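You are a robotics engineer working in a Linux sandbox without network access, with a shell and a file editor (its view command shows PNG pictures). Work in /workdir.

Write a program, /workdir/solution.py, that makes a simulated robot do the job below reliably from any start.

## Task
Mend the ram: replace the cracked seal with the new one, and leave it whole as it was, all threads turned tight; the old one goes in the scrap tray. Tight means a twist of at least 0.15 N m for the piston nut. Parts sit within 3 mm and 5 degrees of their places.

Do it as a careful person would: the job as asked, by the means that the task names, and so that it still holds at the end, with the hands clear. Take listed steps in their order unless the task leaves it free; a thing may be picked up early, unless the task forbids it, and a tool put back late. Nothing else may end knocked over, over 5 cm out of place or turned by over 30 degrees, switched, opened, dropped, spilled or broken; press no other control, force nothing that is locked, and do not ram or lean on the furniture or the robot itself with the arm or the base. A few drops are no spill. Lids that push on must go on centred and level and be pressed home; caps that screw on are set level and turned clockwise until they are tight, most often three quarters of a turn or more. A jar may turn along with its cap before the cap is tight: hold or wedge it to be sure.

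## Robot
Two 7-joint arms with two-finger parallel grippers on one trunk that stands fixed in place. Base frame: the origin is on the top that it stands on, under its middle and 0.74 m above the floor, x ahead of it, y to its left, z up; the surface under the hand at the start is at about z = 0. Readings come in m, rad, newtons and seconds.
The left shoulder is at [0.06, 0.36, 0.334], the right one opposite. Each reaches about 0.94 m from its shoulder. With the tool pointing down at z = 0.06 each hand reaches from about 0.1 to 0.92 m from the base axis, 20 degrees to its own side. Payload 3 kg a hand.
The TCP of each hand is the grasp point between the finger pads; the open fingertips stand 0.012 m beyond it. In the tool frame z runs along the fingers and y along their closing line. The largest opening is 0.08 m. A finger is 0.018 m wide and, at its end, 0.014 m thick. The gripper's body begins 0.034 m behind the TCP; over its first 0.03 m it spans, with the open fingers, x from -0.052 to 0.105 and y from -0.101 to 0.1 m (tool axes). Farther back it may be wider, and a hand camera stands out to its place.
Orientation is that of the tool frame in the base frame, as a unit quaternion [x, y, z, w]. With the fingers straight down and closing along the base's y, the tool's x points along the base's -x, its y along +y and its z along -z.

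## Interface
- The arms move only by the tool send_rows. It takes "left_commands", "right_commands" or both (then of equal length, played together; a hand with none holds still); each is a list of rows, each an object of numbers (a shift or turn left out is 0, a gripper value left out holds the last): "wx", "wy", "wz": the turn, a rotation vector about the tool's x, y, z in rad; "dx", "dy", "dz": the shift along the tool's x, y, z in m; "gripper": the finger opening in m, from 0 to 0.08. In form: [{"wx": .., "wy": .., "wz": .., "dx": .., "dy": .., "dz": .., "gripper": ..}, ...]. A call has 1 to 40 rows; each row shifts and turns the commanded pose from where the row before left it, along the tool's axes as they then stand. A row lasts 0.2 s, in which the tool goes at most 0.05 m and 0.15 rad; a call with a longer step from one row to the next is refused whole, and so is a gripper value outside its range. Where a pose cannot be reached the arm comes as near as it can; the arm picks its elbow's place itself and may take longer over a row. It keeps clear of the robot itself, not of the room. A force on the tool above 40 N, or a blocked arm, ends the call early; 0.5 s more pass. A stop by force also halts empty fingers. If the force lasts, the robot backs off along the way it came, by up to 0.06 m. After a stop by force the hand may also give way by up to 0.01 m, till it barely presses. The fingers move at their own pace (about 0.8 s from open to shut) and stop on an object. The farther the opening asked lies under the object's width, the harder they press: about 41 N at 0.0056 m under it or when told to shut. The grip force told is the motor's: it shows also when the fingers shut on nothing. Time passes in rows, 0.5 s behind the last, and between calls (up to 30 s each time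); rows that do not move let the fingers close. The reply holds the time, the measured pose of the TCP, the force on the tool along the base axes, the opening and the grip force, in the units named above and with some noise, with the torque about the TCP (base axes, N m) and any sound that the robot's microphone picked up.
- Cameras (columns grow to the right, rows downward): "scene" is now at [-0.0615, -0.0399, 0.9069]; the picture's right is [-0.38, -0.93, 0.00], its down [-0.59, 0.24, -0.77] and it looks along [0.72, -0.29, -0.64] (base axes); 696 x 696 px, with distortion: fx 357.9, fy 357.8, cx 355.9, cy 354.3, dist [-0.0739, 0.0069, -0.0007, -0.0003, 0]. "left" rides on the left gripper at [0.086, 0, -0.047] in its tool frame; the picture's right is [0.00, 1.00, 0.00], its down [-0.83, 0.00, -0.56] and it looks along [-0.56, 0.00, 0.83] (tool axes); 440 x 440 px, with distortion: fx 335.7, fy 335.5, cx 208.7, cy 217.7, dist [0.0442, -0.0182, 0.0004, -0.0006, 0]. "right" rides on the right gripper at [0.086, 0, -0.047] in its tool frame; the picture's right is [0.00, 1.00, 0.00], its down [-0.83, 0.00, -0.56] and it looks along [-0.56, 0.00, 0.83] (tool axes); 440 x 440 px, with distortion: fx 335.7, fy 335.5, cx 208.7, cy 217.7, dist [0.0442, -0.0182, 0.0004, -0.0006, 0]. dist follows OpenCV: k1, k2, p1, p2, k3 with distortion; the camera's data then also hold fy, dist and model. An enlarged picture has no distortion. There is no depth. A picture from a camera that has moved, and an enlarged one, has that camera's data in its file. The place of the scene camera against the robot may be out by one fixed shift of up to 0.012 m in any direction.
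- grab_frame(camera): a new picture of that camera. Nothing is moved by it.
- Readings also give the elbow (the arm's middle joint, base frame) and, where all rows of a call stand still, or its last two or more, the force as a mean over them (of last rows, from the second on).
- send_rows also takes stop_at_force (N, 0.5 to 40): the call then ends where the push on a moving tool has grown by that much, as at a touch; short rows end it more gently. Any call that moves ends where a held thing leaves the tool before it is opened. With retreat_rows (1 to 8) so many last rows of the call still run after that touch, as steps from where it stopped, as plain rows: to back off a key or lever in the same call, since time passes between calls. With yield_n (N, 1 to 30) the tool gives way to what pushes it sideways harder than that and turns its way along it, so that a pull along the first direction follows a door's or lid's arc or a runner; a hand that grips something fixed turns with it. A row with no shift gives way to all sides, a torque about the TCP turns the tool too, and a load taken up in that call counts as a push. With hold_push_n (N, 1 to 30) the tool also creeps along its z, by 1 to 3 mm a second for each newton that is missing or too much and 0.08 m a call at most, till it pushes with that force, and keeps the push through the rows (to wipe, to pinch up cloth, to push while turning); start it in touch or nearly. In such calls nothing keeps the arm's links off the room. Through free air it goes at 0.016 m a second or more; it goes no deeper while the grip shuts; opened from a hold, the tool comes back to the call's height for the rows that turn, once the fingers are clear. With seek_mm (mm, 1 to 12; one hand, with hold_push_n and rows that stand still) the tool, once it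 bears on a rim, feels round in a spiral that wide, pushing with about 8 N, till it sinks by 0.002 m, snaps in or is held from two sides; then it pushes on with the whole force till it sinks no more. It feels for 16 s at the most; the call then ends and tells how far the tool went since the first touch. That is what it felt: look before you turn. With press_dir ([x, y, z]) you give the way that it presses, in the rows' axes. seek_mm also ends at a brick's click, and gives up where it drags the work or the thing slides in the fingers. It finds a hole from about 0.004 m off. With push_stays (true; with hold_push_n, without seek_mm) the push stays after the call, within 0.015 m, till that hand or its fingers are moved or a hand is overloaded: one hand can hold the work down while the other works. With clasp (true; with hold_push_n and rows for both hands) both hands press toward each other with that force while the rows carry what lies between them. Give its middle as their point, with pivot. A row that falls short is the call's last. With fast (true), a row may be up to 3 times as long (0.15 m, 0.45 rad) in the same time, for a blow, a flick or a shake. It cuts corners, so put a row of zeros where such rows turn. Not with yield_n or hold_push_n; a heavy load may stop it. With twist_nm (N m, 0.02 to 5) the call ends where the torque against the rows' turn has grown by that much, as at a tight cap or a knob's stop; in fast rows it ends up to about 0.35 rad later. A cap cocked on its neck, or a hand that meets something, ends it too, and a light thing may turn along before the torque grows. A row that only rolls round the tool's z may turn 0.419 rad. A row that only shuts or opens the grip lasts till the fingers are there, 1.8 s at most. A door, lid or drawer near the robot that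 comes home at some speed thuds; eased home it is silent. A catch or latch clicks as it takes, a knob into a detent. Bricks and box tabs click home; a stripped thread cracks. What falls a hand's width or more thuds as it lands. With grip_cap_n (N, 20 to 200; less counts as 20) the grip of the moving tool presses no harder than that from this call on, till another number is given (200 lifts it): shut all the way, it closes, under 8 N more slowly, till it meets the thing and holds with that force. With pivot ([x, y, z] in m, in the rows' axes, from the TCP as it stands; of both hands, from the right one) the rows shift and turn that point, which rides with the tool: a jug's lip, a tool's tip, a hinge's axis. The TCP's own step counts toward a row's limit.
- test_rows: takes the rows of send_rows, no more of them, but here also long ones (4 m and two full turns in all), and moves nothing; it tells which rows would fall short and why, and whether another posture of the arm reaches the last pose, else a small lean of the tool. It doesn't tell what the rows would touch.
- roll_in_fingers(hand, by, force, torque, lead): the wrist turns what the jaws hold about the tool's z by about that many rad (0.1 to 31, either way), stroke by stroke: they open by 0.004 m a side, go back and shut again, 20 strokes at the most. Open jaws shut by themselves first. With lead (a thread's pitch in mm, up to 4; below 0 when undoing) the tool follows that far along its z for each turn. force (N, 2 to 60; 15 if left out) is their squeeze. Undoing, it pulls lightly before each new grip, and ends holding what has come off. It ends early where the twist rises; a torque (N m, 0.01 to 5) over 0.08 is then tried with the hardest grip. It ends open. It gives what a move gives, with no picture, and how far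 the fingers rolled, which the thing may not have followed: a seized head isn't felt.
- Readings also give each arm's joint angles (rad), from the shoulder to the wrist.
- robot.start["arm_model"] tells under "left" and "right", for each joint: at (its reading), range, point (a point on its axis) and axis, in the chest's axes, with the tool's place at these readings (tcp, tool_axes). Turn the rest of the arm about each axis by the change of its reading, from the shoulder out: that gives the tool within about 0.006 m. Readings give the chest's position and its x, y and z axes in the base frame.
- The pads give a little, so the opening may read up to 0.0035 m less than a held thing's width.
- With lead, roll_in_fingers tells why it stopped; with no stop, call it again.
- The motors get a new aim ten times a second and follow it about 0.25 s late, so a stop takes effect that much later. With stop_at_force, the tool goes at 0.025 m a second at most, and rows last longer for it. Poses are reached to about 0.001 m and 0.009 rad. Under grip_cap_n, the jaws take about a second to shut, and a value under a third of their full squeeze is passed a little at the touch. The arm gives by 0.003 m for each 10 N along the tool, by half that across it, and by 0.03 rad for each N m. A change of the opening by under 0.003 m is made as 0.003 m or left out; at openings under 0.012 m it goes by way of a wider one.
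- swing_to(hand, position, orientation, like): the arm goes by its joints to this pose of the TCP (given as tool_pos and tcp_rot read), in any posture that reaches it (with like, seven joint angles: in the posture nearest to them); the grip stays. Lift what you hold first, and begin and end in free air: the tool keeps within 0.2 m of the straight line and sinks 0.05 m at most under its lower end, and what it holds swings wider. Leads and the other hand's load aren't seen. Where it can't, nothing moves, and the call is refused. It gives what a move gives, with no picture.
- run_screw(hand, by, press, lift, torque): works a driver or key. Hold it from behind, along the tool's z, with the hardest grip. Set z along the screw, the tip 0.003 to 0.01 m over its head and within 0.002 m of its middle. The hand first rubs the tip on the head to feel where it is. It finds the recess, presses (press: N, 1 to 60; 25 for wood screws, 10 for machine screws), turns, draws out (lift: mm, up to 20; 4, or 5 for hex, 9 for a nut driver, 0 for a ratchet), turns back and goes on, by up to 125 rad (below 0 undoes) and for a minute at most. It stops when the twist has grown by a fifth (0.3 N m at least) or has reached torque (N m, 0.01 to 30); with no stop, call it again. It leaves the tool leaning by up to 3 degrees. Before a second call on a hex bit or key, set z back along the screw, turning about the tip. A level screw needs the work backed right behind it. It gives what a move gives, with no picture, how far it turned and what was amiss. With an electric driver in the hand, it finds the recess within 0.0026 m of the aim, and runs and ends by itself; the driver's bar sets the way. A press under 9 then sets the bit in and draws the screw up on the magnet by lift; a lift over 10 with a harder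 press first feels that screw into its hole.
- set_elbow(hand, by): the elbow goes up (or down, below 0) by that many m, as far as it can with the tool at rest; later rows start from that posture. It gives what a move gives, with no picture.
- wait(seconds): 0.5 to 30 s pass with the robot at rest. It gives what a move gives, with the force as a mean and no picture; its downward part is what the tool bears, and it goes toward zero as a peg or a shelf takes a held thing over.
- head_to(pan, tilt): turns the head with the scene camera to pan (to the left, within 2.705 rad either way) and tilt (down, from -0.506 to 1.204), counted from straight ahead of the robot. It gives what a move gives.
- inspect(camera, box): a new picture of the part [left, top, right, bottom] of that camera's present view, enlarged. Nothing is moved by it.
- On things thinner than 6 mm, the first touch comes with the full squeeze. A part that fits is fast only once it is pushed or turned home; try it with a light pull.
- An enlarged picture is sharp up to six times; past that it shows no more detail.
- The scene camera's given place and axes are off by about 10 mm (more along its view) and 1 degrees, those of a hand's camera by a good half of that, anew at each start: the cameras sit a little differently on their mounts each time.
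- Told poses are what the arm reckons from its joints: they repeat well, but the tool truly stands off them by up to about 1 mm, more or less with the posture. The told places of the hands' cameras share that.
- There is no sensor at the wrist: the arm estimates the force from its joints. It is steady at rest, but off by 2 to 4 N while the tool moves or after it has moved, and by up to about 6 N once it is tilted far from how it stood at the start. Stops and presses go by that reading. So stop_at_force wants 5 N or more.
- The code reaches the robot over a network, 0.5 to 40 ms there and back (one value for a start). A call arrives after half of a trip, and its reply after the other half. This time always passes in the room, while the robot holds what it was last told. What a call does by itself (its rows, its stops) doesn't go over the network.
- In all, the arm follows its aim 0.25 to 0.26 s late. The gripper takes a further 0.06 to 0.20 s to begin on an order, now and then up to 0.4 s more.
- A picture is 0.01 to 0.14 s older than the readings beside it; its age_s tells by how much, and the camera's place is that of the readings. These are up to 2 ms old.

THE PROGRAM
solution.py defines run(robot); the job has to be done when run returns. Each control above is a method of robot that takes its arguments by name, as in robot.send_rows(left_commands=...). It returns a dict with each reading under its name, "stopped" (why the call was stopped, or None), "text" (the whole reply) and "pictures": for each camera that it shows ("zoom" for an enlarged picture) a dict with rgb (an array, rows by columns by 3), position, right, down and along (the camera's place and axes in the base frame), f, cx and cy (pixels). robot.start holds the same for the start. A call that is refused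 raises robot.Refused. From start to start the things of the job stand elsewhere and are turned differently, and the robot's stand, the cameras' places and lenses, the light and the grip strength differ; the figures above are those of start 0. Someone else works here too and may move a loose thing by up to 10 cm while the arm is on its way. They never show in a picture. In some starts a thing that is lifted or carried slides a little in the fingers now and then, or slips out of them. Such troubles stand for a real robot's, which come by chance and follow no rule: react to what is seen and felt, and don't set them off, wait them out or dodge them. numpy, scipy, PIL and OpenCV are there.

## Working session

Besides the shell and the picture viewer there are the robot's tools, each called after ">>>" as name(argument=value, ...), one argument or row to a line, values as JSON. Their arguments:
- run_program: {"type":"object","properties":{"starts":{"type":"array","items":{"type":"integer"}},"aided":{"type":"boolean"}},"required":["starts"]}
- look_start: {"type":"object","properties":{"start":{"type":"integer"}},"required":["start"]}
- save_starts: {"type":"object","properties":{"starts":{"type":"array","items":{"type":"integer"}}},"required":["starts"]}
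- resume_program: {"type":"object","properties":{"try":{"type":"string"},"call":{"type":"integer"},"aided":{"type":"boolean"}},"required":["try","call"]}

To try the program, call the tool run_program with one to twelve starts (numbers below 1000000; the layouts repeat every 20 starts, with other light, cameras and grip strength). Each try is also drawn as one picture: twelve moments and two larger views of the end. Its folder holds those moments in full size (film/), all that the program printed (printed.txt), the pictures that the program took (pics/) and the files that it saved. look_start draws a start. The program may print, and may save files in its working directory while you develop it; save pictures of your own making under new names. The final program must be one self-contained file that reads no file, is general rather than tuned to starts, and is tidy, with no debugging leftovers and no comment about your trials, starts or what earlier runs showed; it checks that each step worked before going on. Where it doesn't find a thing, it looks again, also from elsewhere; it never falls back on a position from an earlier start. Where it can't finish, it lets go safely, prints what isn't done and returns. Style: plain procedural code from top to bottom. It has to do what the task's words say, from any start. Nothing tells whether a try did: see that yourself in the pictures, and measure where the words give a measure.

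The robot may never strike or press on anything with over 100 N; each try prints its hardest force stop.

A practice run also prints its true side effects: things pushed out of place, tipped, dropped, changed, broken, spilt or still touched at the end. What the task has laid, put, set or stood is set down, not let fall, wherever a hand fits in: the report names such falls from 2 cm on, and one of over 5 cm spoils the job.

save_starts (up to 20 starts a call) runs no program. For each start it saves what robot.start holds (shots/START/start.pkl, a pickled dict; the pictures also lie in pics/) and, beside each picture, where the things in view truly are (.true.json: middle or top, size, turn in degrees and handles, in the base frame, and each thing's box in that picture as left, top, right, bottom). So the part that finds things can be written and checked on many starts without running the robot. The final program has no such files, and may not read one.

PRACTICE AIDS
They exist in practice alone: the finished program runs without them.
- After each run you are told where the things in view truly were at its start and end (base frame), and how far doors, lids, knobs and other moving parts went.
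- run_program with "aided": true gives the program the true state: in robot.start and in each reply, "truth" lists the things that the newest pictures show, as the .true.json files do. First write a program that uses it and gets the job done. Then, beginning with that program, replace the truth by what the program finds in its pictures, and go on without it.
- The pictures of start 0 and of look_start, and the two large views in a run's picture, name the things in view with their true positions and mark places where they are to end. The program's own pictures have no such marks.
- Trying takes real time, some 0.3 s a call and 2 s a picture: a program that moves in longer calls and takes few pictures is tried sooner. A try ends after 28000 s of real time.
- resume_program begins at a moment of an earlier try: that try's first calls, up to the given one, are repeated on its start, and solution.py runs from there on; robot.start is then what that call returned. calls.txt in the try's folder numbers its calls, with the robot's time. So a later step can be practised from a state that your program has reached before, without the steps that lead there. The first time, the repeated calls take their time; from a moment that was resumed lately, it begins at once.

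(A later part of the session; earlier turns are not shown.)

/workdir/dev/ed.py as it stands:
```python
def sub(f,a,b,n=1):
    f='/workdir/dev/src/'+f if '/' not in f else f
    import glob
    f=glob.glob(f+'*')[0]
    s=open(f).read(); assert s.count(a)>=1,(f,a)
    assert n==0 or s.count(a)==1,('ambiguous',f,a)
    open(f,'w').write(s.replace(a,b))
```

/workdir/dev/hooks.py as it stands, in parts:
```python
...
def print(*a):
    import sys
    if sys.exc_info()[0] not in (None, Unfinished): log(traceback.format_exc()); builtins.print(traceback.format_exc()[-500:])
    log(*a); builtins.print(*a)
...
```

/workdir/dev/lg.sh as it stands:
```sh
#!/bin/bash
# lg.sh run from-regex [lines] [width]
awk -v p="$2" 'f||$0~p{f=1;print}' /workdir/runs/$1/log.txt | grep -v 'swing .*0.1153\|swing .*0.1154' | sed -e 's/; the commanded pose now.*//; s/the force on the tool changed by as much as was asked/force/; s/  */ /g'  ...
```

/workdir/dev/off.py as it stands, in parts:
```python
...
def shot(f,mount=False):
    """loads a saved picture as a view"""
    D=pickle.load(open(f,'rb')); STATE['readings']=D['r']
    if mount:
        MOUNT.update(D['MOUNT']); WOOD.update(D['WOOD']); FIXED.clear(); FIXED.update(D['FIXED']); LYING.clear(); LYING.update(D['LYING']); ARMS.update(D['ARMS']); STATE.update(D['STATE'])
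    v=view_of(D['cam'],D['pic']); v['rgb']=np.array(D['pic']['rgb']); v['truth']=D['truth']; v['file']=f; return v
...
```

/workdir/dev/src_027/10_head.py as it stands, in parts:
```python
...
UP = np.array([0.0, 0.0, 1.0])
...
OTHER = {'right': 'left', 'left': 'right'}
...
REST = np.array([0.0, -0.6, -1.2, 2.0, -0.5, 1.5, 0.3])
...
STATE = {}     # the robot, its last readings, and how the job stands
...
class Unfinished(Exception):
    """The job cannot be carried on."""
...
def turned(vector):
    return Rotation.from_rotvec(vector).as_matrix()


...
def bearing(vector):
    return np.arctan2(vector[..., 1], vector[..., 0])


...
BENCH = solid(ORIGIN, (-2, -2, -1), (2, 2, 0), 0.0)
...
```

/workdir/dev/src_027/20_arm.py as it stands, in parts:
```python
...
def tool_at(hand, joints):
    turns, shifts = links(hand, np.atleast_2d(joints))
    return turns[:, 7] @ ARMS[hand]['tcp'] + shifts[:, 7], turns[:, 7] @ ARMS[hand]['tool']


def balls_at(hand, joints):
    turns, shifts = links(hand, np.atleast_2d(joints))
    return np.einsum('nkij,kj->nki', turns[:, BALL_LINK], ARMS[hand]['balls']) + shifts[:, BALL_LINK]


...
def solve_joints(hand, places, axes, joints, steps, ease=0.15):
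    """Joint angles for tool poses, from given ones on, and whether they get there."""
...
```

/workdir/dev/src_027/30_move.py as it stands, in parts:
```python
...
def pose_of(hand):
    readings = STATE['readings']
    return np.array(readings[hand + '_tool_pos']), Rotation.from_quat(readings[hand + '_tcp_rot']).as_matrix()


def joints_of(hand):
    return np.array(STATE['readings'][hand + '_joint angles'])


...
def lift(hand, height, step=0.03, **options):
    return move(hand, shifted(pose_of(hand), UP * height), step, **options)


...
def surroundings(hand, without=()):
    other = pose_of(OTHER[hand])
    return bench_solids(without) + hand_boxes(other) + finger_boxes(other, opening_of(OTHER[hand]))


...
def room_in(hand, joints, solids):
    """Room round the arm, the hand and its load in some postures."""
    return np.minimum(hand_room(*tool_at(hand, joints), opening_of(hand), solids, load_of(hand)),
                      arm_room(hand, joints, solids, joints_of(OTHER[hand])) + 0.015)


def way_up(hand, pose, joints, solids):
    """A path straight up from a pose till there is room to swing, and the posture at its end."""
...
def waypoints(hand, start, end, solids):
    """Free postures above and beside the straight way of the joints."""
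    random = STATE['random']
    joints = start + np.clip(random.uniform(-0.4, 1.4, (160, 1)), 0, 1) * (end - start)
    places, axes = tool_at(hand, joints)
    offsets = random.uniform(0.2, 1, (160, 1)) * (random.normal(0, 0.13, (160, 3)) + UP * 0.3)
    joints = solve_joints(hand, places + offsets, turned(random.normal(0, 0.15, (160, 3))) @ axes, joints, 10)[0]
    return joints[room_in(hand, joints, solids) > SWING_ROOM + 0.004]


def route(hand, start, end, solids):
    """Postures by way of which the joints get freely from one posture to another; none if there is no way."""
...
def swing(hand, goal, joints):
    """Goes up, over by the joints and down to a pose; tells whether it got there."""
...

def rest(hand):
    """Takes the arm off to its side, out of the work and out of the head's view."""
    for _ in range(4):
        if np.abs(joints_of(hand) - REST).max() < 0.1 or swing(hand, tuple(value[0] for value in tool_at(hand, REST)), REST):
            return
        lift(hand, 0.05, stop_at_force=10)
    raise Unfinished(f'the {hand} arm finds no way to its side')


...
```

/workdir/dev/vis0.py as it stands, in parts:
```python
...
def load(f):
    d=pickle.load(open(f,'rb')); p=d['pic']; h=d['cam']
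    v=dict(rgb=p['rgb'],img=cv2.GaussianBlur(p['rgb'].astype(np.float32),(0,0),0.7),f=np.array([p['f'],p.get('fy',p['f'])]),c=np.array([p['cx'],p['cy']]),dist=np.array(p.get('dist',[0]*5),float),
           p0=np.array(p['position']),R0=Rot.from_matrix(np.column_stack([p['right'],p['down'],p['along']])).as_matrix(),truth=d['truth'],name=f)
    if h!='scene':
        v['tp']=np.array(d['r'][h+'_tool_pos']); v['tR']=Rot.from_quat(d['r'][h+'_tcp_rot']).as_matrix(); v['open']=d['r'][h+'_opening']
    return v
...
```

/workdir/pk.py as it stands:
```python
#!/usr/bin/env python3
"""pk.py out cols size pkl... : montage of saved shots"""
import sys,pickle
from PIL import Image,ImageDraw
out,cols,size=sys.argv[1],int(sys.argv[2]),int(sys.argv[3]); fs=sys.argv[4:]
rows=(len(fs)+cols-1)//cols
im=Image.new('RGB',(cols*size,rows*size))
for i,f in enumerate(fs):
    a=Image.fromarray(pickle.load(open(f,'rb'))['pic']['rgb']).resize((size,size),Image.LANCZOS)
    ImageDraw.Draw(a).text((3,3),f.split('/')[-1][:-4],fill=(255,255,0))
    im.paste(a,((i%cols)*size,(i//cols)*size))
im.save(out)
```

```bash
cd /workdir && dev/lg.sh 027_start4 'pull_off cracked' 400 260 | cut -c1-230 | head -60; echo; dev/lg.sh 027_start6 'mount new seal' 100 200 | grep -v 'find_flat\|swing' | head -50
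```

```text
[ 608.7] pull_off cracked seal @307
[ 623.0] first_reached (<right c1.1 az135 l70 [ 0.2823 -0.2249 0.0626]>) -> <right c1.1 az135 l70 [ 0.2823 -0.2249 0.0626]> 8s
[ 630.6] swing left ([ 0.2725 -0.2147 0.1975] tilt122) -> True p[ 0.2722 -0.2143 0.1977] op0.0646 F[-1.0, 1.3, -0.4] 5s
[ 648.9] close_on left cracked seal ([ 0.2763 -0.2181 0.087 ] tilt0) -> True TRUE [0.276, -0.219, 0.087] y-45.0 t0 p[ 0.272 -0.2142 0.0981] op0.05 F[-1.2, 1.9, 0.6] 37s
[ 660.9] pull_off -> left TRUE [0.277, -0.218, 0.186] y-47.0 t41 85s
[ 660.9] tray_grip -> (right 0.2793) 
[ 665.2] DROP over rod cracked seal [ 0.0052 -0.0023 0. ] TRUE [0.281, -0.222, 0.105] y-51.0 t37
[ 665.2] recover cracked seal [ 0.2779 -0.2163 0.1975] @344
[ 675.8] find_askew cracked seal -> ([ 0.2814 -0.2208 0.1065] tilt37) TRUE [0.281, -0.222, 0.105] y-51.0 t37 7s
[ 675.8] recover -> None TRUE [0.281, -0.222, 0.105] y-51.0 t37 8s
[ 675.8] shift cracked seal @354
[ 675.8] pull_off cracked seal @354
[ 705.4] REFUSED swing_to it found no way there; nothing moved
[ 705.4] REFUSED swing_to it found no way there; nothing moved
[ 705.4] swing right ([ 0.1997 -0.1985 0.0796] tilt104) -> False p[ 0.2183 -0.1703 0.1675] op0.0697 F[0.5, -3.1, 2.2] 9s
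[ 705.4] TRAVEL FAILED right [ 0.1997 -0.1985 0.0796] [ 1.5804 0.3385 0.1176 2.9187 -1.2165 1.3219 0.1236] at [ 0.2183 -0.1703 0.1675] [ 2.066 0.002 -0.346 2.995 -1.197 1.485 -0.007]
[ 705.4] first_reached (<right c4.8 az-15 l76 [ 0.2673 -0.2166 0.0646]>) -> None 15s
[ 707.0] #368 test_rows: right hand would fall short: row 4, 5 (row 4: the arm would meet the robot's body; short by 0.024 m and 0.035 rad; no clear posture reaches the last pose from here; it does with the tool turned by [-0.087,
[ 707.0] REFUSED swing_to it found no way there; nothing moved
[ 707.0] REFUSED swing_to it found no way there; nothing moved
[ 707.0] swing right ([ 0.1997 -0.1985 0.0796] tilt104) -> False p[ 0.2183 -0.1703 0.1676] op0.0697 F[0.5, -3.2, 2.2] 
[ 707.0] TRAVEL FAILED right [ 0.1997 -0.1985 0.0796] [ 1.5804 0.3385 0.1176 2.9187 -1.2165 1.3219 0.1236] at [ 0.2183 -0.1703 0.1676] [ 2.068 0. -0.346 2.995 -1.197 1.485 -0.009]
[ 707.0] first_reached (<right c4.8 az-15 l76 [ 0.2673 -0.2166 0.0646]>) -> None 
[ 708.1] #370 test_rows: right hand would fall short: row 4, 5 (row 4: the arm would meet the robot's body; short by 0.024 m and 0.07 rad; no clear posture reaches the last pose from here; it does with the tool turned by [-0.105, 
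[ 708.1] REFUSED swing_to it found no way there; nothing moved
[ 708.1] REFUSED swing_to it found no way there; nothing moved
[ 708.1] swing right ([ 0.2009 -0.1988 0.0776] tilt110) -> False p[ 0.2183 -0.1703 0.1676] op0.0697 F[0.4, -3.2, 2.2] 
[ 708.1] TRAVEL FAILED right [ 0.2009 -0.1988 0.0776] [ 1.5355 0.2518 0.1025 2.9666 -1.2731 1.2228 0.0848] at [ 0.2183 -0.1703 0.1676] [ 2.068 0. -0.346 2.995 -1.197 1.485 -0.009]
[ 708.1] first_reached (<right c5.2 az-15 l70 [ 0.2685 -0.2169 0.0626]>) -> None 
[ 709.1] #372 test_rows: right hand would fall short: row 4, 5 (row 4: the arm would meet the robot's body; short by 0.024 m and 0.07 rad; no clear posture reaches the last pose from here; it does with the tool turned by [-0.105, 
[ 709.1] REFUSED swing_to it found no way there; nothing moved
[ 709.1] REFUSED swing_to it found no way there; nothing moved
[ 709.1] swing right ([ 0.2009 -0.1988 0.0776] tilt110) -> False p[ 0.2183 -0.1703 0.1676] op0.0697 F[0.5, -3.2, 2.2] 
[ 709.1] TRAVEL FAILED right [ 0.2009 -0.1988 0.0776] [ 1.5355 0.2518 0.1025 2.9666 -1.2731 1.2228 0.0848] at [ 0.2183 -0.1703 0.1676] [ 2.068 0. -0.346 2.995 -1.197 1.485 -0.009]
[ 709.1] first_reached (<right c5.2 az-15 l70 [ 0.2685 -0.2169 0.0626]>) -> None 
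[ 710.2] #374 test_rows: right hand would fall short: row 4, 5 (row 4: the arm would meet the robot's body; short by 0.024 m and 0.035 rad; no clear posture reaches the last pose from here; it does with the tool turned by [-0.087,
[ 710.2] REFUSED swing_to it found no way there; nothing moved
[ 710.2] REFUSED swing_to it found no way there; nothing moved
[ 710.2] swing right ([ 0.1997 -0.1985 0.0796] tilt104) -> False p[ 0.2183 -0.1703 0.1676] op0.0697 F[0.4, -3.3, 2.1] 
[ 710.2] TRAVEL FAILED right [ 0.1997 -0.1985 0.0796] [ 1.5804 0.3385 0.1176 2.9187 -1.2165 1.3219 0.1236] at [ 0.2183 -0.1703 0.1676] [ 2.068 0. -0.346 2.995 -1.197 1.485 -0.009]
[ 710.2] first_reached (<right c4.8 az-15 l76 [ 0.2673 -0.2166 0.0646]>) -> None 
[ 711.2] #376 test_rows: right hand would fall short: row 4, 5 (row 4: the arm would meet the robot's body; short by 0.024 m and 0.035 rad; no clear posture reaches the last pose from here; it does with the tool turned by [-0.087,
[ 711.2] REFUSED swing_to it found no way there; nothing moved
[ 711.2] REFUSED swing_to it found no way there; nothing moved
[ 711.2] swing right ([ 0.1997 -0.1985 0.0796] tilt104) -> False p[ 0.2183 -0.1703 0.1676] op0.0697 F[0.5, -3.2, 2.2] 
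[ 711.2] TRAVEL FAILED right [ 0.1997 -0.1985 0.0796] [ 1.5804 0.3385 0.1176 2.9187 -1.2165 1.3219 0.1236] at [ 0.2183 -0.1703 0.1676] [ 2.068 0. -0.346 2.995 -1.197 1.485 -0.009]
[ 711.2] first_reached (<right c4.8 az-15 l76 [ 0.2673 -0.2166 0.0646]>) -> None 
[ 711.2] Not done: the hands cannot both get at the piston. Not on the rod: new seal, thick washer, cushion sleeve, buffer ring, piston plate, guide ring, backing ring, piston nut. The cracked seal is not in the scrap tray.
[ 722.3] END 850s real 383 calls 47 pictures 54s cpu 280 MB

[1025.7] mount new seal @557
[1025.7] pick new seal (<right c0.3 az135 l48 [ 0.5526 -0.2021 0.0168]> <right c0.3 az120 l48 [ 0.552 -0.2025 0.0168]> ..13) @557
[1033.0] first_reached (<right c0.3 az135 l48 [ 0.5526 -0.2021 0.0168]> <right c0.3 az120 l48 [ 0.552 -0.2025 0.0168]> ..13) -> <right c0.3 az135 l48 [ 0.5526 -0.2021 0.0168]> 4s
[1038.5] close_on right new seal ([ 0.5503 -0.2001 0.0051] tilt0) -> True TRUE [0.55, -0.2, 0.005] y-177.0 t0 p[ 0.5527 -0.2022 0.0168] op0.0499 F[0.1, 0.9, 1.7] 3s
[1040.0] pick -> right TRUE [0.549, -0.199, 0.056] y-177.0 t0 10s
[1040.0] put_on new seal @567
[1042.8] first_reached (<right c0.2 az135 l48 [ 0.5534 -0.0622 0.0987]> <right c0.2 az150 l48 [ 0.5539 -0.0615 0.0987]> ..24) -> <right c0.2 az135 l48 [ 0.5534 -0.0622 0.0987]> 
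[1046.3] DROP over rod new seal [-0.0065 -0.0052 0. ] TRUE [0.547, -0.063, 0.106] y-180.0 t32
[1048.5] put_on -> False TRUE [0.547, -0.063, 0.106] y-180.0 t32 7s
[1048.5] recover new seal [ 0.5475 -0.0668 0.2025] @575
[1060.8] find_askew new seal -> ([ 0.5483 -0.0631 0.1071] tilt36) TRUE [0.547, -0.063, 0.106] y-180.0 t32 10s
[1060.8] recover -> None TRUE [0.547, -0.063, 0.106] y-180.0 t32 11s
[1060.8] shift new seal (right 0.8378) @585
[1060.8] pull_off new seal @585
[1080.8] first_reached (<right c1.5 az150 l70 [ 0.5583 -0.064 0.0626]>) -> <right c1.5 az150 l70 [ 0.5583 -0.064 0.0626]> 6s
[1110.8] close_on left new seal ([ 0.5483 -0.0631 0.1071] tilt36) -> True TRUE [0.547, -0.063, 0.106] y-180.0 t32 p[ 0.5405 -0.0677 0.116 ] op0.0495 F[2.4, -2.5, -1.1] 31s
[1125.4] pull_off -> left TRUE [0.547, -0.062, 0.198] y-179.0 t30 106s
[1129.4] DROP over rod new seal [ 0.0018 -0.0055 0. ] TRUE [0.551, -0.062, 0.106] y-168.0 t24
[1129.4] recover new seal [ 0.5427 -0.0721 0.2084] @617
[1151.3] find_askew new seal -> ([ 0.5524 -0.0624 0.1061] tilt25) TRUE [0.551, -0.062, 0.106] y-168.0 t24 16s
[1151.3] recover -> None TRUE [0.551, -0.062, 0.106] y-168.0 t24 19s
[1151.3] shift -> None TRUE [0.551, -0.062, 0.106] y-168.0 t24 129s
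[1151.3] shift new seal (right 0.8378) @629
[1151.3] pull_off new seal @629
[1181.4] first_reached (<left c1.6 az-15 l70 [ 0.5434 -0.0569 0.0626]>) -> <left c1.6 az-15 l70 [ 0.5434 -0.0569 0.0626]> 14s
[1201.9] close_on right new seal ([ 0.5524 -0.0624 0.1061] tilt25) -> True TRUE [0.552, -0.062, 0.106] y-169.0 t24 p[ 0.5573 -0.0683 0.1164] op0.0498 F[-0.5, 1.1, 1.2] 28s
[1216.5] pull_off -> right TRUE [0.552, -0.062, 0.198] y-171.0 t18 107s
[1216.5] park right (right 0.8378) @655
[1220.9] first_reached (<right c2.3 az150 l48 [ 0.4772 -0.2763 0.0177]> <right c2.3 az120 l48 [ 0.4763 -0.2772 0.0177]> ..142) -> <right c2.3 az150 l48 [ 0.4772 -0.2763 0.0177]> 7s
[1226.2] bear_down right 0.0140 5 -> 0.0002 TRUE [0.473, -0.275, 0.005] y-151.0 t1 p[ 0.4764 -0.276 0.0179] op0.0497 F[-0.4, 0.7, 0.8] 5s
[1228.5] set_down <right c2.3 az150 l48 [ 0.4772 -0.2763 0.0177]> 0.0000 -> True 11s
[1228.5] park -> True p[ 0.4777 -0.2767 0.0682] op0.0595 F[-0.5, 2.2, 0.3] 19s
[1228.5] shift -> None TRUE [0.473, -0.275, 0.005] y-151.0 t0 126s
[1228.5] pick new seal (<right c0.1 az150 l48 [ 0.4772 -0.2764 0.0168]> <right c0.1 az165 l48 [ 0.4775 -0.2757 0.0168]> ..15) @664
[1231.0] first_reached (<right c0.1 az150 l48 [ 0.4772 -0.2764 0.0168]> <right c0.1 az165 l48 [ 0.4775 -0.2757 0.0168]> ..15) -> <right c0.1 az150 l48 [ 0.4772 -0.2764 0.0168]> 
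[1239.0] close_on right new seal ([ 0.4741 -0.275 0.0051] tilt0) -> True TRUE [0.473, -0.275, 0.005] y-151.0 t0 p[ 0.4764 -0.2762 0.0171] op0.0497 F[0.7, 1.3, 1.6] 6s
[1240.5] pick -> right TRUE [0.473, -0.276, 0.055] y-151.0 t0 13s
[1240.5] put_on new seal @677
[1245.3] #680 send_rows: heard: thud, thud
[1245.3] DROP new seal at [ 0.5315 -0.1229 0.21 ] TRUE [0.474, -0.276, 0.055] y-151.0 t0
[1245.3] TRAVEL FAILED right [ 0.5534 -0.0612 0.198 ] [ 0.3464 0.5632 -0.0058 1.6635 0.6081 1.5437 0.6496] at [ 0.5527 -0.061 0.2098] [ 0.756 0.611 -0.515 1.637 0.819 1.693 0.534]
[1245.3] first_reached (<right c0.3 az150 l48 [ 0.5534 -0.0612 0.099 ]> <right c0.3 az165 l48 [ 0.5537 -0.0606 0.099 ]> ..24) -> None 8s
[1245.3] put_on -> False TRUE [0.474, -0.276, 0.055] y-151.0 t0 8s
[1245.3] recover new seal [ 0.5527 -0.061 0.2098] @680
[1258.9] find_askew new seal -> None TRUE [0.474, -0.276, 0.055] y-151.0 t0 14s
[1262.2] first_reached (<right c0.1 az-75 l48 [ 0.5505 -0.0571 0.0987]> <right c0.1 az-90 l48 [ 0.5512 -0.057 0.0987]> ..24) -> <right c0.1 az-75 l48 [ 0.5505 -0.0571 0.0987]> 3s
[1276.2] bear_down right 0.0906 30 -> -0.0091 p[ 0.5496 -0.0551 0.0977] op0.041 F[0.6, 0.1, 2.5] 10s
[1278.6] press_on right new seal 30 -> -0.0091 TRUE [0.474, -0.276, 0.055] y-151.0 t0 p[ 0.5501 -0.0564 0.2061] op0.041 F[0.9, 1.4, 0.3] 12s
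[1278.6] search new seal [ 0.5527 -0.061 0.2098] @701
[1297.7] find_lying (#84 #85) new seal [ 0.5513 -0.2003 0.007 ] -> (0.0000 None) TRUE [0.474, -0.276, 0.055] y-151.0 t0 
```

```bash
cd /workdir && cat > dev/t52.py <<'E'
exec(open('/workdir/dev/off.py').read())
import os
if not os.path.exists('dev/pairs.pkl'):
    L=[]
    for f in sorted(glob.glob('runs/027_start*/s*_aim_at_rod.pkl')):
        D=pickle.load(open(f,'rb'))
        o=OTHER[D['cam']]
        if np.abs(np.array(D['r'][o+'_joint angles'])-REST).max()>0.3: L.append(f)
    pickle.dump(L,open('dev/pairs.pkl','wb'))
L=pickle.load(open('dev/pairs.pkl','rb'))
for f in L:
    if len(sys.argv)>1 and not any('start%s/'%a in f for a in sys.argv[1:]): continue
    v=shot(f,True); h=OTHER[v['camera']]; STATE['random']=np.random.default_rng(1)
    solids=surroundings(h)+[BENCH]; t0=time.time()
    path,top=way_up(h,pose_of(h),joints_of(h),solids)
    ok=[len(route(h,top,REST,solids)) for _ in range(4)]
    print(f[5:],h,'room %.3f'%room_in(h,joints_of(h)[None],solids)[0],len(path),'%.3f'%room_in(h,top[None],solids)[0],ok,'%.0fs'%(time.time()-t0),flush=True)
E
python dev/t52.py
```

```text
027_start11/s072_aim_at_rod.pkl right room 0.030 2 0.030 [1, 1, 1, 1] 0s
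027_start12/s046_aim_at_rod.pkl left room 0.030 1 0.030 [2, 2, 3, 2] 2s
027_start13/s058_aim_at_rod.pkl left room 0.030 1 0.030 [2, 2, 3, 2] 3s
027_start15/s051_aim_at_rod.pkl left room 0.030 1 0.030 [0, 0, 0, 3] 9s
027_start17/s061_aim_at_rod.pkl right room 0.030 1 0.030 [1, 1, 1, 1] 0s
027_start19/s055_aim_at_rod.pkl left room 0.026 2 0.030 [2, 2, 2, 2] 2s
027_start2/s068_aim_at_rod.pkl right room 0.023 2 0.030 [1, 1, 1, 1] 0s
027_start3/s058_aim_at_rod.pkl right room 0.009 3 0.030 [1, 1, 1, 1] 0s
027_start4/s045_aim_at_rod.pkl right room 0.025 2 0.030 [1, 1, 1, 1] 0s
027_start6/s057_aim_at_rod.pkl left room 0.030 1 0.030 [2, 2, 2, 2] 2s
027_start8/s048_aim_at_rod.pkl right room 0.030 1 0.030 [1, 1, 1, 1] 0s
027_start9/s074_aim_at_rod.pkl right room 0.011 2 0.030 [1, 1, 1, 1] 0s
```

```bash
cd /workdir && python - <<'E'
exec(open('dev/ed.py').read())
sub('30','''    """Free postures above and beside the straight way of the joints."""
    random = STATE['random']
    joints = start + np.clip(random.uniform(-0.4, 1.4, (160, 1)), 0, 1) * (end - start)
    places, axes = tool_at(hand, joints)
    offsets = random.uniform(0.2, 1, (160, 1)) * (random.normal(0, 0.13, (160, 3)) + UP * 0.3)
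    joints = solve_joints(hand, places + offsets, turned(random.normal(0, 0.15, (160, 3))) @ axes, joints, 10)[0]
''','''    """Free postures above and beside the straight way of the joints, and round its ends."""
    random, count = STATE['random'], 280
    joints = start + np.clip(random.uniform(-0.6, 1.6, (count, 1)), 0, 1) * (end - start)
    places, axes = tool_at(hand, joints)
    offsets = random.uniform(0.2, 1, (count, 1)) * (random.normal(0, 0.15, (count, 3)) + UP * random.choice((0.05, 0.3), (count, 1)))
    joints = solve_joints(hand, places + offsets, turned(random.normal(0, 0.15, (count, 3))) @ axes, joints, 10)[0]
''')
E
sed -i 's/range(4)/range(8)/' dev/t52.py; python dev/t52.py 15 12 13 19
```

```text
027_start12/s046_aim_at_rod.pkl left room 0.030 1 0.030 [2, 2, 0, 2, 2, 2, 2, 2] 11s
027_start13/s058_aim_at_rod.pkl left room 0.030 1 0.030 [2, 2, 0, 2, 2, 2, 2, 0] 12s
027_start15/s051_aim_at_rod.pkl left room 0.030 1 0.030 [0, 0, 0, 0, 0, 0, 0, 2] 21s
027_start19/s055_aim_at_rod.pkl left room 0.026 2 0.030 [2, 2, 0, 2, 2, 2, 2, 2] 10s
```

```bash
cd /workdir && cp dev/src_027/30_move.py dev/src/30_move.py && python - <<'E'
exec(open('dev/ed.py').read())
sub('30','''def rest(hand):
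    """Takes the arm off to its side, out of the work and out of the head's view."""
    for _ in range(4):
        if np.abs(joints_of(hand) - REST).max() < 0.1 or swing(hand, tuple(value[0] for value in tool_at(hand, REST)), REST):
            return
        lift(hand, 0.05, stop_at_force=10)
    raise Unfinished(f'the {hand} arm finds no way to its side')
''','''def swings_aside(hand):
    return np.abs(joints_of(hand) - REST).max() < 0.1 or swing(hand, tuple(value[0] for value in tool_at(hand, REST)), REST)


def rest(hand):
    """Takes the arm off to its side, out of the work and out of the head's view; the other one first, where that hems it in."""
    for _ in range(4):
        if swings_aside(hand) or (swings_aside(OTHER[hand]) and swings_aside(hand)):
            return
        lift(hand, 0.05, stop_at_force=10)
    raise Unfinished(f'the {hand} arm finds no way to its side')
''')
E
cat > dev/t53.py <<'E'
exec(open('/workdir/dev/off.py').read())
L=pickle.load(open('dev/pairs.pkl','rb'))
for f in L:
    if len(sys.argv)>1 and not any('start%s/'%a in f for a in sys.argv[1:]): continue
    v=shot(f,True); h=v['camera']; STATE['random']=np.random.default_rng(1)
    solids=surroundings(h)+[BENCH]; t0=time.time()
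    path,top=way_up(h,pose_of(h),joints_of(h),solids)
    ok=[len(route(h,top,REST,solids)) for _ in range(4)]
    print(f[5:],h,'room %.3f'%room_in(h,joints_of(h)[None],solids)[0],len(path),'%.3f'%room_in(h,top[None],solids)[0],ok,'%.0fs'%(time.time()-t0),flush=True)
    for x in OTHER: print(x,pose_of(x)[0],np.degrees(bearing(pose_of(x)[1][:,0])),joints_of(x)); print(balls_at(x,joints_of(x))[0][[6,8,13,16]])
E
python dev/t53.py 15; python pk.py v/a.png 1 700 runs/027_start15/s051_aim_at_rod.pkl; ls runs/027_start15/film
```

```text
027_start15/s051_aim_at_rod.pkl right room 0.026 2 0.030 [1, 1, 1, 1] 0s
right [ 0.554 -0.058  0.201] -164.3685455279116 [ 0.614  1.03  -0.293  0.89   0.391  2.258  0.136]
[[ 0.304 -0.152  0.417]
 [ 0.427 -0.138  0.475]
 [ 0.683 -0.037  0.384]
 [ 0.659 -0.03   0.268]]
left [ 0.474 -0.08   0.078] 15.673688225364392 [ 1.215  0.681 -0.154  2.011 -1.555  1.082 -0.485]
[[ 0.114  0.095  0.524]
 [ 0.22   0.018  0.48 ]
 [ 0.301 -0.084  0.221]
 [ 0.359 -0.11   0.121]]
00_0s.png
01_20s.png
02_45s.png
03_78s.png
04_90s.png
05_124s.png
06_154s.png
07_349s.png
08_425s.png
09_532s.png
10_663s.png
11_784s.png
```

```bash
cd /workdir && dev/lg.sh 027_start2 'pull_off cracked' 400 260 | grep -v 'find_flat\|swing' | cut -c1-210 | head -40; grep -n 'backing ring' runs/027_start2/log.txt | grep 'set_down\|find_flat' | cut -c1-200 | tail -3
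```

```text
[ 867.5] pull_off cracked seal @460
[ 879.9] first_reached (<right c1.6 az150 l70 [ 0.2966 -0.0045 0.0626]>) -> <right c1.6 az150 l70 [ 0.2966 -0.0045 0.0626]> 5s
[ 907.8] close_on left cracked seal ([ 0.289 -0.0005 0.087 ] tilt0) -> True TRUE [0.29, -0.001, 0.087] y-55.0 t0 p[0.2845 0.0026 0.0984] op0.05 F[1.3, -2.2, 1.0] 38s
[ 919.7] pull_off -> left TRUE [0.288, -0.001, 0.186] y-63.0 t39 98s
[ 919.7] tray_grip -> (left 0.0000) 
[ 919.7] park left (left 0.0000) @487
[ 925.5] first_reached (<left c2.9 az30 l50 [ 0.4467 -0.1769 0.0206]> <left c2.9 az30 l50 [ 0.4717 -0.1769 0.0206]> ..71) -> <left c2.9 az30 l50 [ 0.4467 -0.1769 0.0206]> 7s
[ 929.0] #492 send_rows: stopped in row 4 (left hand): force
[ 930.5] #493 send_rows: stopped in row 5 (left hand): force
[ 932.1] #494 send_rows: stopped in row 6 (left hand): force
[ 932.1] bear_down left 0.0141 5 -> 0.0092 TRUE [0.449, -0.174, 0.017] y0.0 t28 p[ 0.446 -0.1764 0.0298] op0.0498 F[0.3, -3.4, -1.0] 5s
[ 934.4] set_down <left c2.9 az30 l50 [ 0.4467 -0.1769 0.0206]> 0.0000 -> False 10s
[ 934.4] park -> False p[ 0.447 -0.1763 0.0713] op0.0598 F[-0.1, -2.7, -1.5] 18s
[ 934.4] recover cracked seal [ 0.447 -0.1763 0.0713] @497
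[ 936.6] search cracked seal [ 0.447 -0.1763 0.0713] @499
[ 959.9] find_lying (#71 #72) cracked seal [ 0.4465 -0.1744 0.007 ] -> (0.3274 ([ 0.4141 -0.1587 0.0264] tilt76)) TRUE [0.446, -0.176, 0.005] y3.0 t0 
[ 959.9] look_closely cracked seal [ 0.4465 -0.1744 0.007 ] -> (0.3274 ([ 0.4141 -0.1587 0.0264] tilt76)) TRUE [0.446, -0.176, 0.005] y3.0 t0 13s
[ 970.2] find_lying (#73 #74) cracked seal [ 0.4045 -0.154 0.007 ] -> (0.0000 None) TRUE [0.446, -0.176, 0.005] y3.0 t0 
[ 970.2] look_closely cracked seal [ 0.4045 -0.154 0.007 ] -> (0.0000 None) TRUE [0.446, -0.176, 0.005] y3.0 t0 7s
[ 978.8] find_lying (#75 #76) cracked seal [ 0.388 -0.11 0.007] -> (0.2984 ([ 0.4016 -0.0621 0.0373] tilt77)) TRUE [0.446, -0.176, 0.005] y3.0 t0 
[ 978.8] look_closely cracked seal [ 0.388 -0.11 0.007] -> (0.2984 ([ 0.4016 -0.0621 0.0373] tilt77)) TRUE [0.446, -0.176, 0.005] y3.0 t0 9s
[ 992.8] find_lying (#77 #78) cracked seal [ 0.344 -0.264 0.007] -> (0.0000 None) TRUE [0.446, -0.176, 0.005] y3.0 t0 
[ 992.8] look_closely cracked seal [ 0.344 -0.264 0.007] -> (0.0000 None) TRUE [0.446, -0.176, 0.005] y3.0 t0 10s
[1004.9] find_lying (#79 #80) cracked seal [0.3384 0.0051 0.007 ] -> (0.1862 ([ 0.3651 -0.0378 0.0256] tilt74)) TRUE [0.446, -0.176, 0.005] y3.0 t0 
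[1004.9] look_closely cracked seal [0.3384 0.0051 0.007 ] -> (0.1862 ([ 0.3651 -0.0378 0.0256] tilt74)) TRUE [0.446, -0.176, 0.005] y3.0 t0 9s
[1014.5] find_lying (#81 #82) cracked seal [ 0.447 -0.1763 0. ] -> (0.1556 ([ 0.4225 -0.141 0.0255] tilt75)) TRUE [0.446, -0.176, 0.005] y3.0 t0 
[1014.5] look_closely cracked seal [ 0.447 -0.1763 0. ] -> (0.1556 ([ 0.4225 -0.141 0.0255] tilt75)) TRUE [0.446, -0.176, 0.005] y3.0 t0 7s
[1018.5] find_lying (#83) cracked seal [ 0.447 -0.1763 0. ] -> (0.4319 ([ 0.4179 -0.187 0.0229] tilt59)) TRUE [0.446, -0.176, 0.005] y3.0 t0 
[1032.0] find_lying (#84) cracked seal [ 0.447 -0.3963 0. ] -> (0.0000 None) TRUE [0.446, -0.176, 0.005] y3.0 t0 
[1045.1] find_lying (#85) cracked seal [ 0.227 -0.1763 0. ] -> (0.3901 ([ 0.0501 -0.0964 0.0237] tilt55)) TRUE [0.446, -0.176, 0.005] y3.0 t0 
[1061.7] find_lying (#86) cracked seal [0.447 0.0437 0. ] -> (0.2472 ([ 0.4072 -0.0848 0.0259] tilt77)) TRUE [0.446, -0.176, 0.005] y3.0 t0 
[1066.5] find_lying (#87) cracked seal [ 0.667 -0.1763 0. ] -> (0.0000 None) TRUE [0.446, -0.176, 0.005] y3.0 t0 
[1071.5] find_lying (#88) cracked seal [0.227 0.0437 0. ] -> (0.6446 ([0.0475 0.1007 0.0236] tilt54)) TRUE [0.446, -0.176, 0.005] y3.0 t0 
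[1078.2] find_lying (#89) cracked seal [ 0.667 -0.3963 0. ] -> (0.0000 None) TRUE [0.446, -0.176, 0.005] y3.0 t0 
[1091.7] find_lying (#90) cracked seal [ 0.227 -0.3963 0. ] -> (0.9004 ([ 0.1478 -0.5248 0.0235] tilt57)) TRUE [0.446, -0.176, 0.005] y3.0 t0 
[1109.1] find_lying (#91 #92) cracked seal [ 0.1478 -0.5248 0.0235] -> (0.0000 None) TRUE [0.446, -0.176, 0.005] y3.0 t0 
[1109.1] look_closely cracked seal [ 0.1478 -0.5248 0.0235] -> (0.0000 None) TRUE [0.446, -0.176, 0.005] y3.0 t0 13s
[1116.2] find_lying (#93) cracked seal [0.447 0.2637 0. ] -> (0.4649 ([0.3028 0.2254 0.0263] tilt76)) TRUE [0.446, -0.176, 0.005] y3.0 t0 
[1131.3] find_lying (#94) cracked seal [ 0.007 -0.1763 0. ] -> (0.6991 ([-0.0824 -0.1624 0.0261] tilt66)) TRUE [0.446, -0.176, 0.005] y3.0 t0 
[1158.8] find_lying (#95 #96) cracked seal [-0.0824 -0.1624 0.0261] -> (0.0000 None) TRUE [0.446, -0.176, 0.005] y3.0 t0 
```

```bash
cd /workdir && grep -n 'backing ring' runs/027_start2/log.txt | sed -e 's/  */ /g' | cut -c1-190 | head -30; python - <<'E'
import pickle
D=pickle.load(open('/workdir/runs/027_start2/s071_views_of.pkl','rb'))
print({k:v[0].round(3) for k,v in D['LYING'].items()})
print([(t['name'],t.get('centre')) for t in D['truth']])
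E
python pk.py v/a.png 3 440 runs/027_start2/s07[012]*.pkl
```

```text
148:[ 680.7] strip backing ring @355
151:[ 705.0] close_on left backing ring ([ 0.2897 -0.0003 0.095 ] tilt0) -> True TRUE [0.289, 0.0, 0.095] y-91.0 t0 p[ 0.2911 -0.0031 0.1084] op0.0485 F[-1.0, 0.8, -1.9] 9s
152:[ 713.9] DROP over rod backing ring [-0.0059 0.0062 0. ] TRUE [0.285, 0.005, 0.105] y-97.0 t28
153:[ 713.9] recover backing ring [0.285 0.0035 0.197 ] @375
155:[ 735.1] find_askew backing ring -> ([0.2841 0.0045 0.1055] tilt27) TRUE [0.285, 0.005, 0.105] y-97.0 t28 13s
157:[ 735.1] shift backing ring @388
158:[ 735.1] pick backing ring (<right c1.1 az-44 l39 [0.2801 0.0088 0.1173]> <right c1.1 az-53 l39 [0.2802 0.0088 0.1173]> ..578) @388
160:[ 759.1] close_on right backing ring ([0.2841 0.0046 0.1055] tilt27) -> False TRUE [0.287, 0.001, 0.105] y-112.0 t24 p[0.2779 0.0118 0.1206] op0.0653 F[0.7, 0.5, -1.1] 12s
161:[ 761.2] recover backing ring [0.2841 0.0046 0.1055] @402
162:[ 770.9] find_askew backing ring -> ([0.2863 0.0007 0.1044] tilt22) TRUE [0.287, 0.001, 0.105] y-112.0 t24 6s
166:[ 770.9] shift backing ring @412
167:[ 770.9] pick backing ring (<right c1.4 az-39 l46 [0.2817 0.004 0.1175]> <right c1.4 az-30 l46 [0.2817 0.0039 0.1175]> ..588) @412
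169:[ 796.5] close_on right backing ring ([0.2861 0.0009 0.1042] tilt22) -> False TRUE [0.288, -0.003, 0.105] y-63.0 t23 p[0.276 0.0175 0.1269] op0.0649 F[1.1, 0.9, -1.7] 23s
170:[ 798.4] recover backing ring [0.2861 0.0009 0.1042] @422
171:[ 807.3] find_askew backing ring -> ([ 0.2876 -0.0031 0.1054] tilt21) TRUE [0.288, -0.003, 0.105] y-63.0 t23 6s
175:[ 807.3] shift backing ring @432
176:[ 807.3] pick backing ring (<left c1.7 az54 l45 [ 0.2842 -0.0076 0.1185]> <left c2.0 az54 l57 [ 0.2837 -0.0083 0.1185]> ..658) @432
179:[ 845.3] close_on left backing ring ([ 0.2878 -0.0032 0.1052] tilt21) -> False TRUE [0.288, 0.001, 0.103] y-79.0 t20 p[ 0.2862 -0.0144 0.1237] op0.0651 F[-1.6, -1.8, -1.1] 25s
180:[ 847.2] recover backing ring [ 0.2878 -0.0032 0.1052] @448
182:[ 867.5] find_askew backing ring -> ([ 0.2876 -0.0001 0.1052] tilt20) TRUE [0.288, 0.001, 0.103] y-79.0 t20 13s
329:[1443.8] Not done: the cracked seal is not to be found. Not on the rod: new seal, thick washer, cushion sleeve, buffer ring, piston plate, guide ring, backing ring, piston nut. The crack
{'new seal': array([0.294, 0.126, 0.005]), 'piston nut': array([0.425, 0.05 , 0.007]), 'thick washer': array([ 0.149, -0.05 ,  0.003]), 'cushion sleeve': array([ 0.424, -0.099,  0.01 ]), 'buffer ring': array([0.157, 0.041, 0.004]), 'piston plate': array([ 0.124, -0.15 ,  0.005]), 'guide ring': array([0.197, 0.149, 0.004]), 'backing ring': array([ 0.288, -0.   ,  0.105])}
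[('piston body', [0.29, -0.001, 0.083]), ('guide ring', [0.29, -0.001, 0.072]), ('backing ring', [0.29, -0.001, 0.079]), ('new seal', [0.294, 0.126, 0.005]), ('backing ring', [0.448, -0.177, 0.013]), ('guide ring', [0.198, 0.149, 0.004]), ('piston plate', [0.124, -0.15, 0.005]), ('buffer ring', [0.157, 0.041, 0.005]), ('cushion sleeve', [0.425, -0.099, 0.01]), ('thick washer', [0.15, -0.05, 0.003]), ('piston nut', [0.425, 0.05, 0.007]), ('cracked seal', [0.446, -0.176, 0.005]), ('ram scrap', None), ('scrap tray', [0.282, -0.245, 0.016]), ('leaflet', [0.615, 0.118, 0.133]), ('ram tube', [0.66, -0.44, 0.049])]
```

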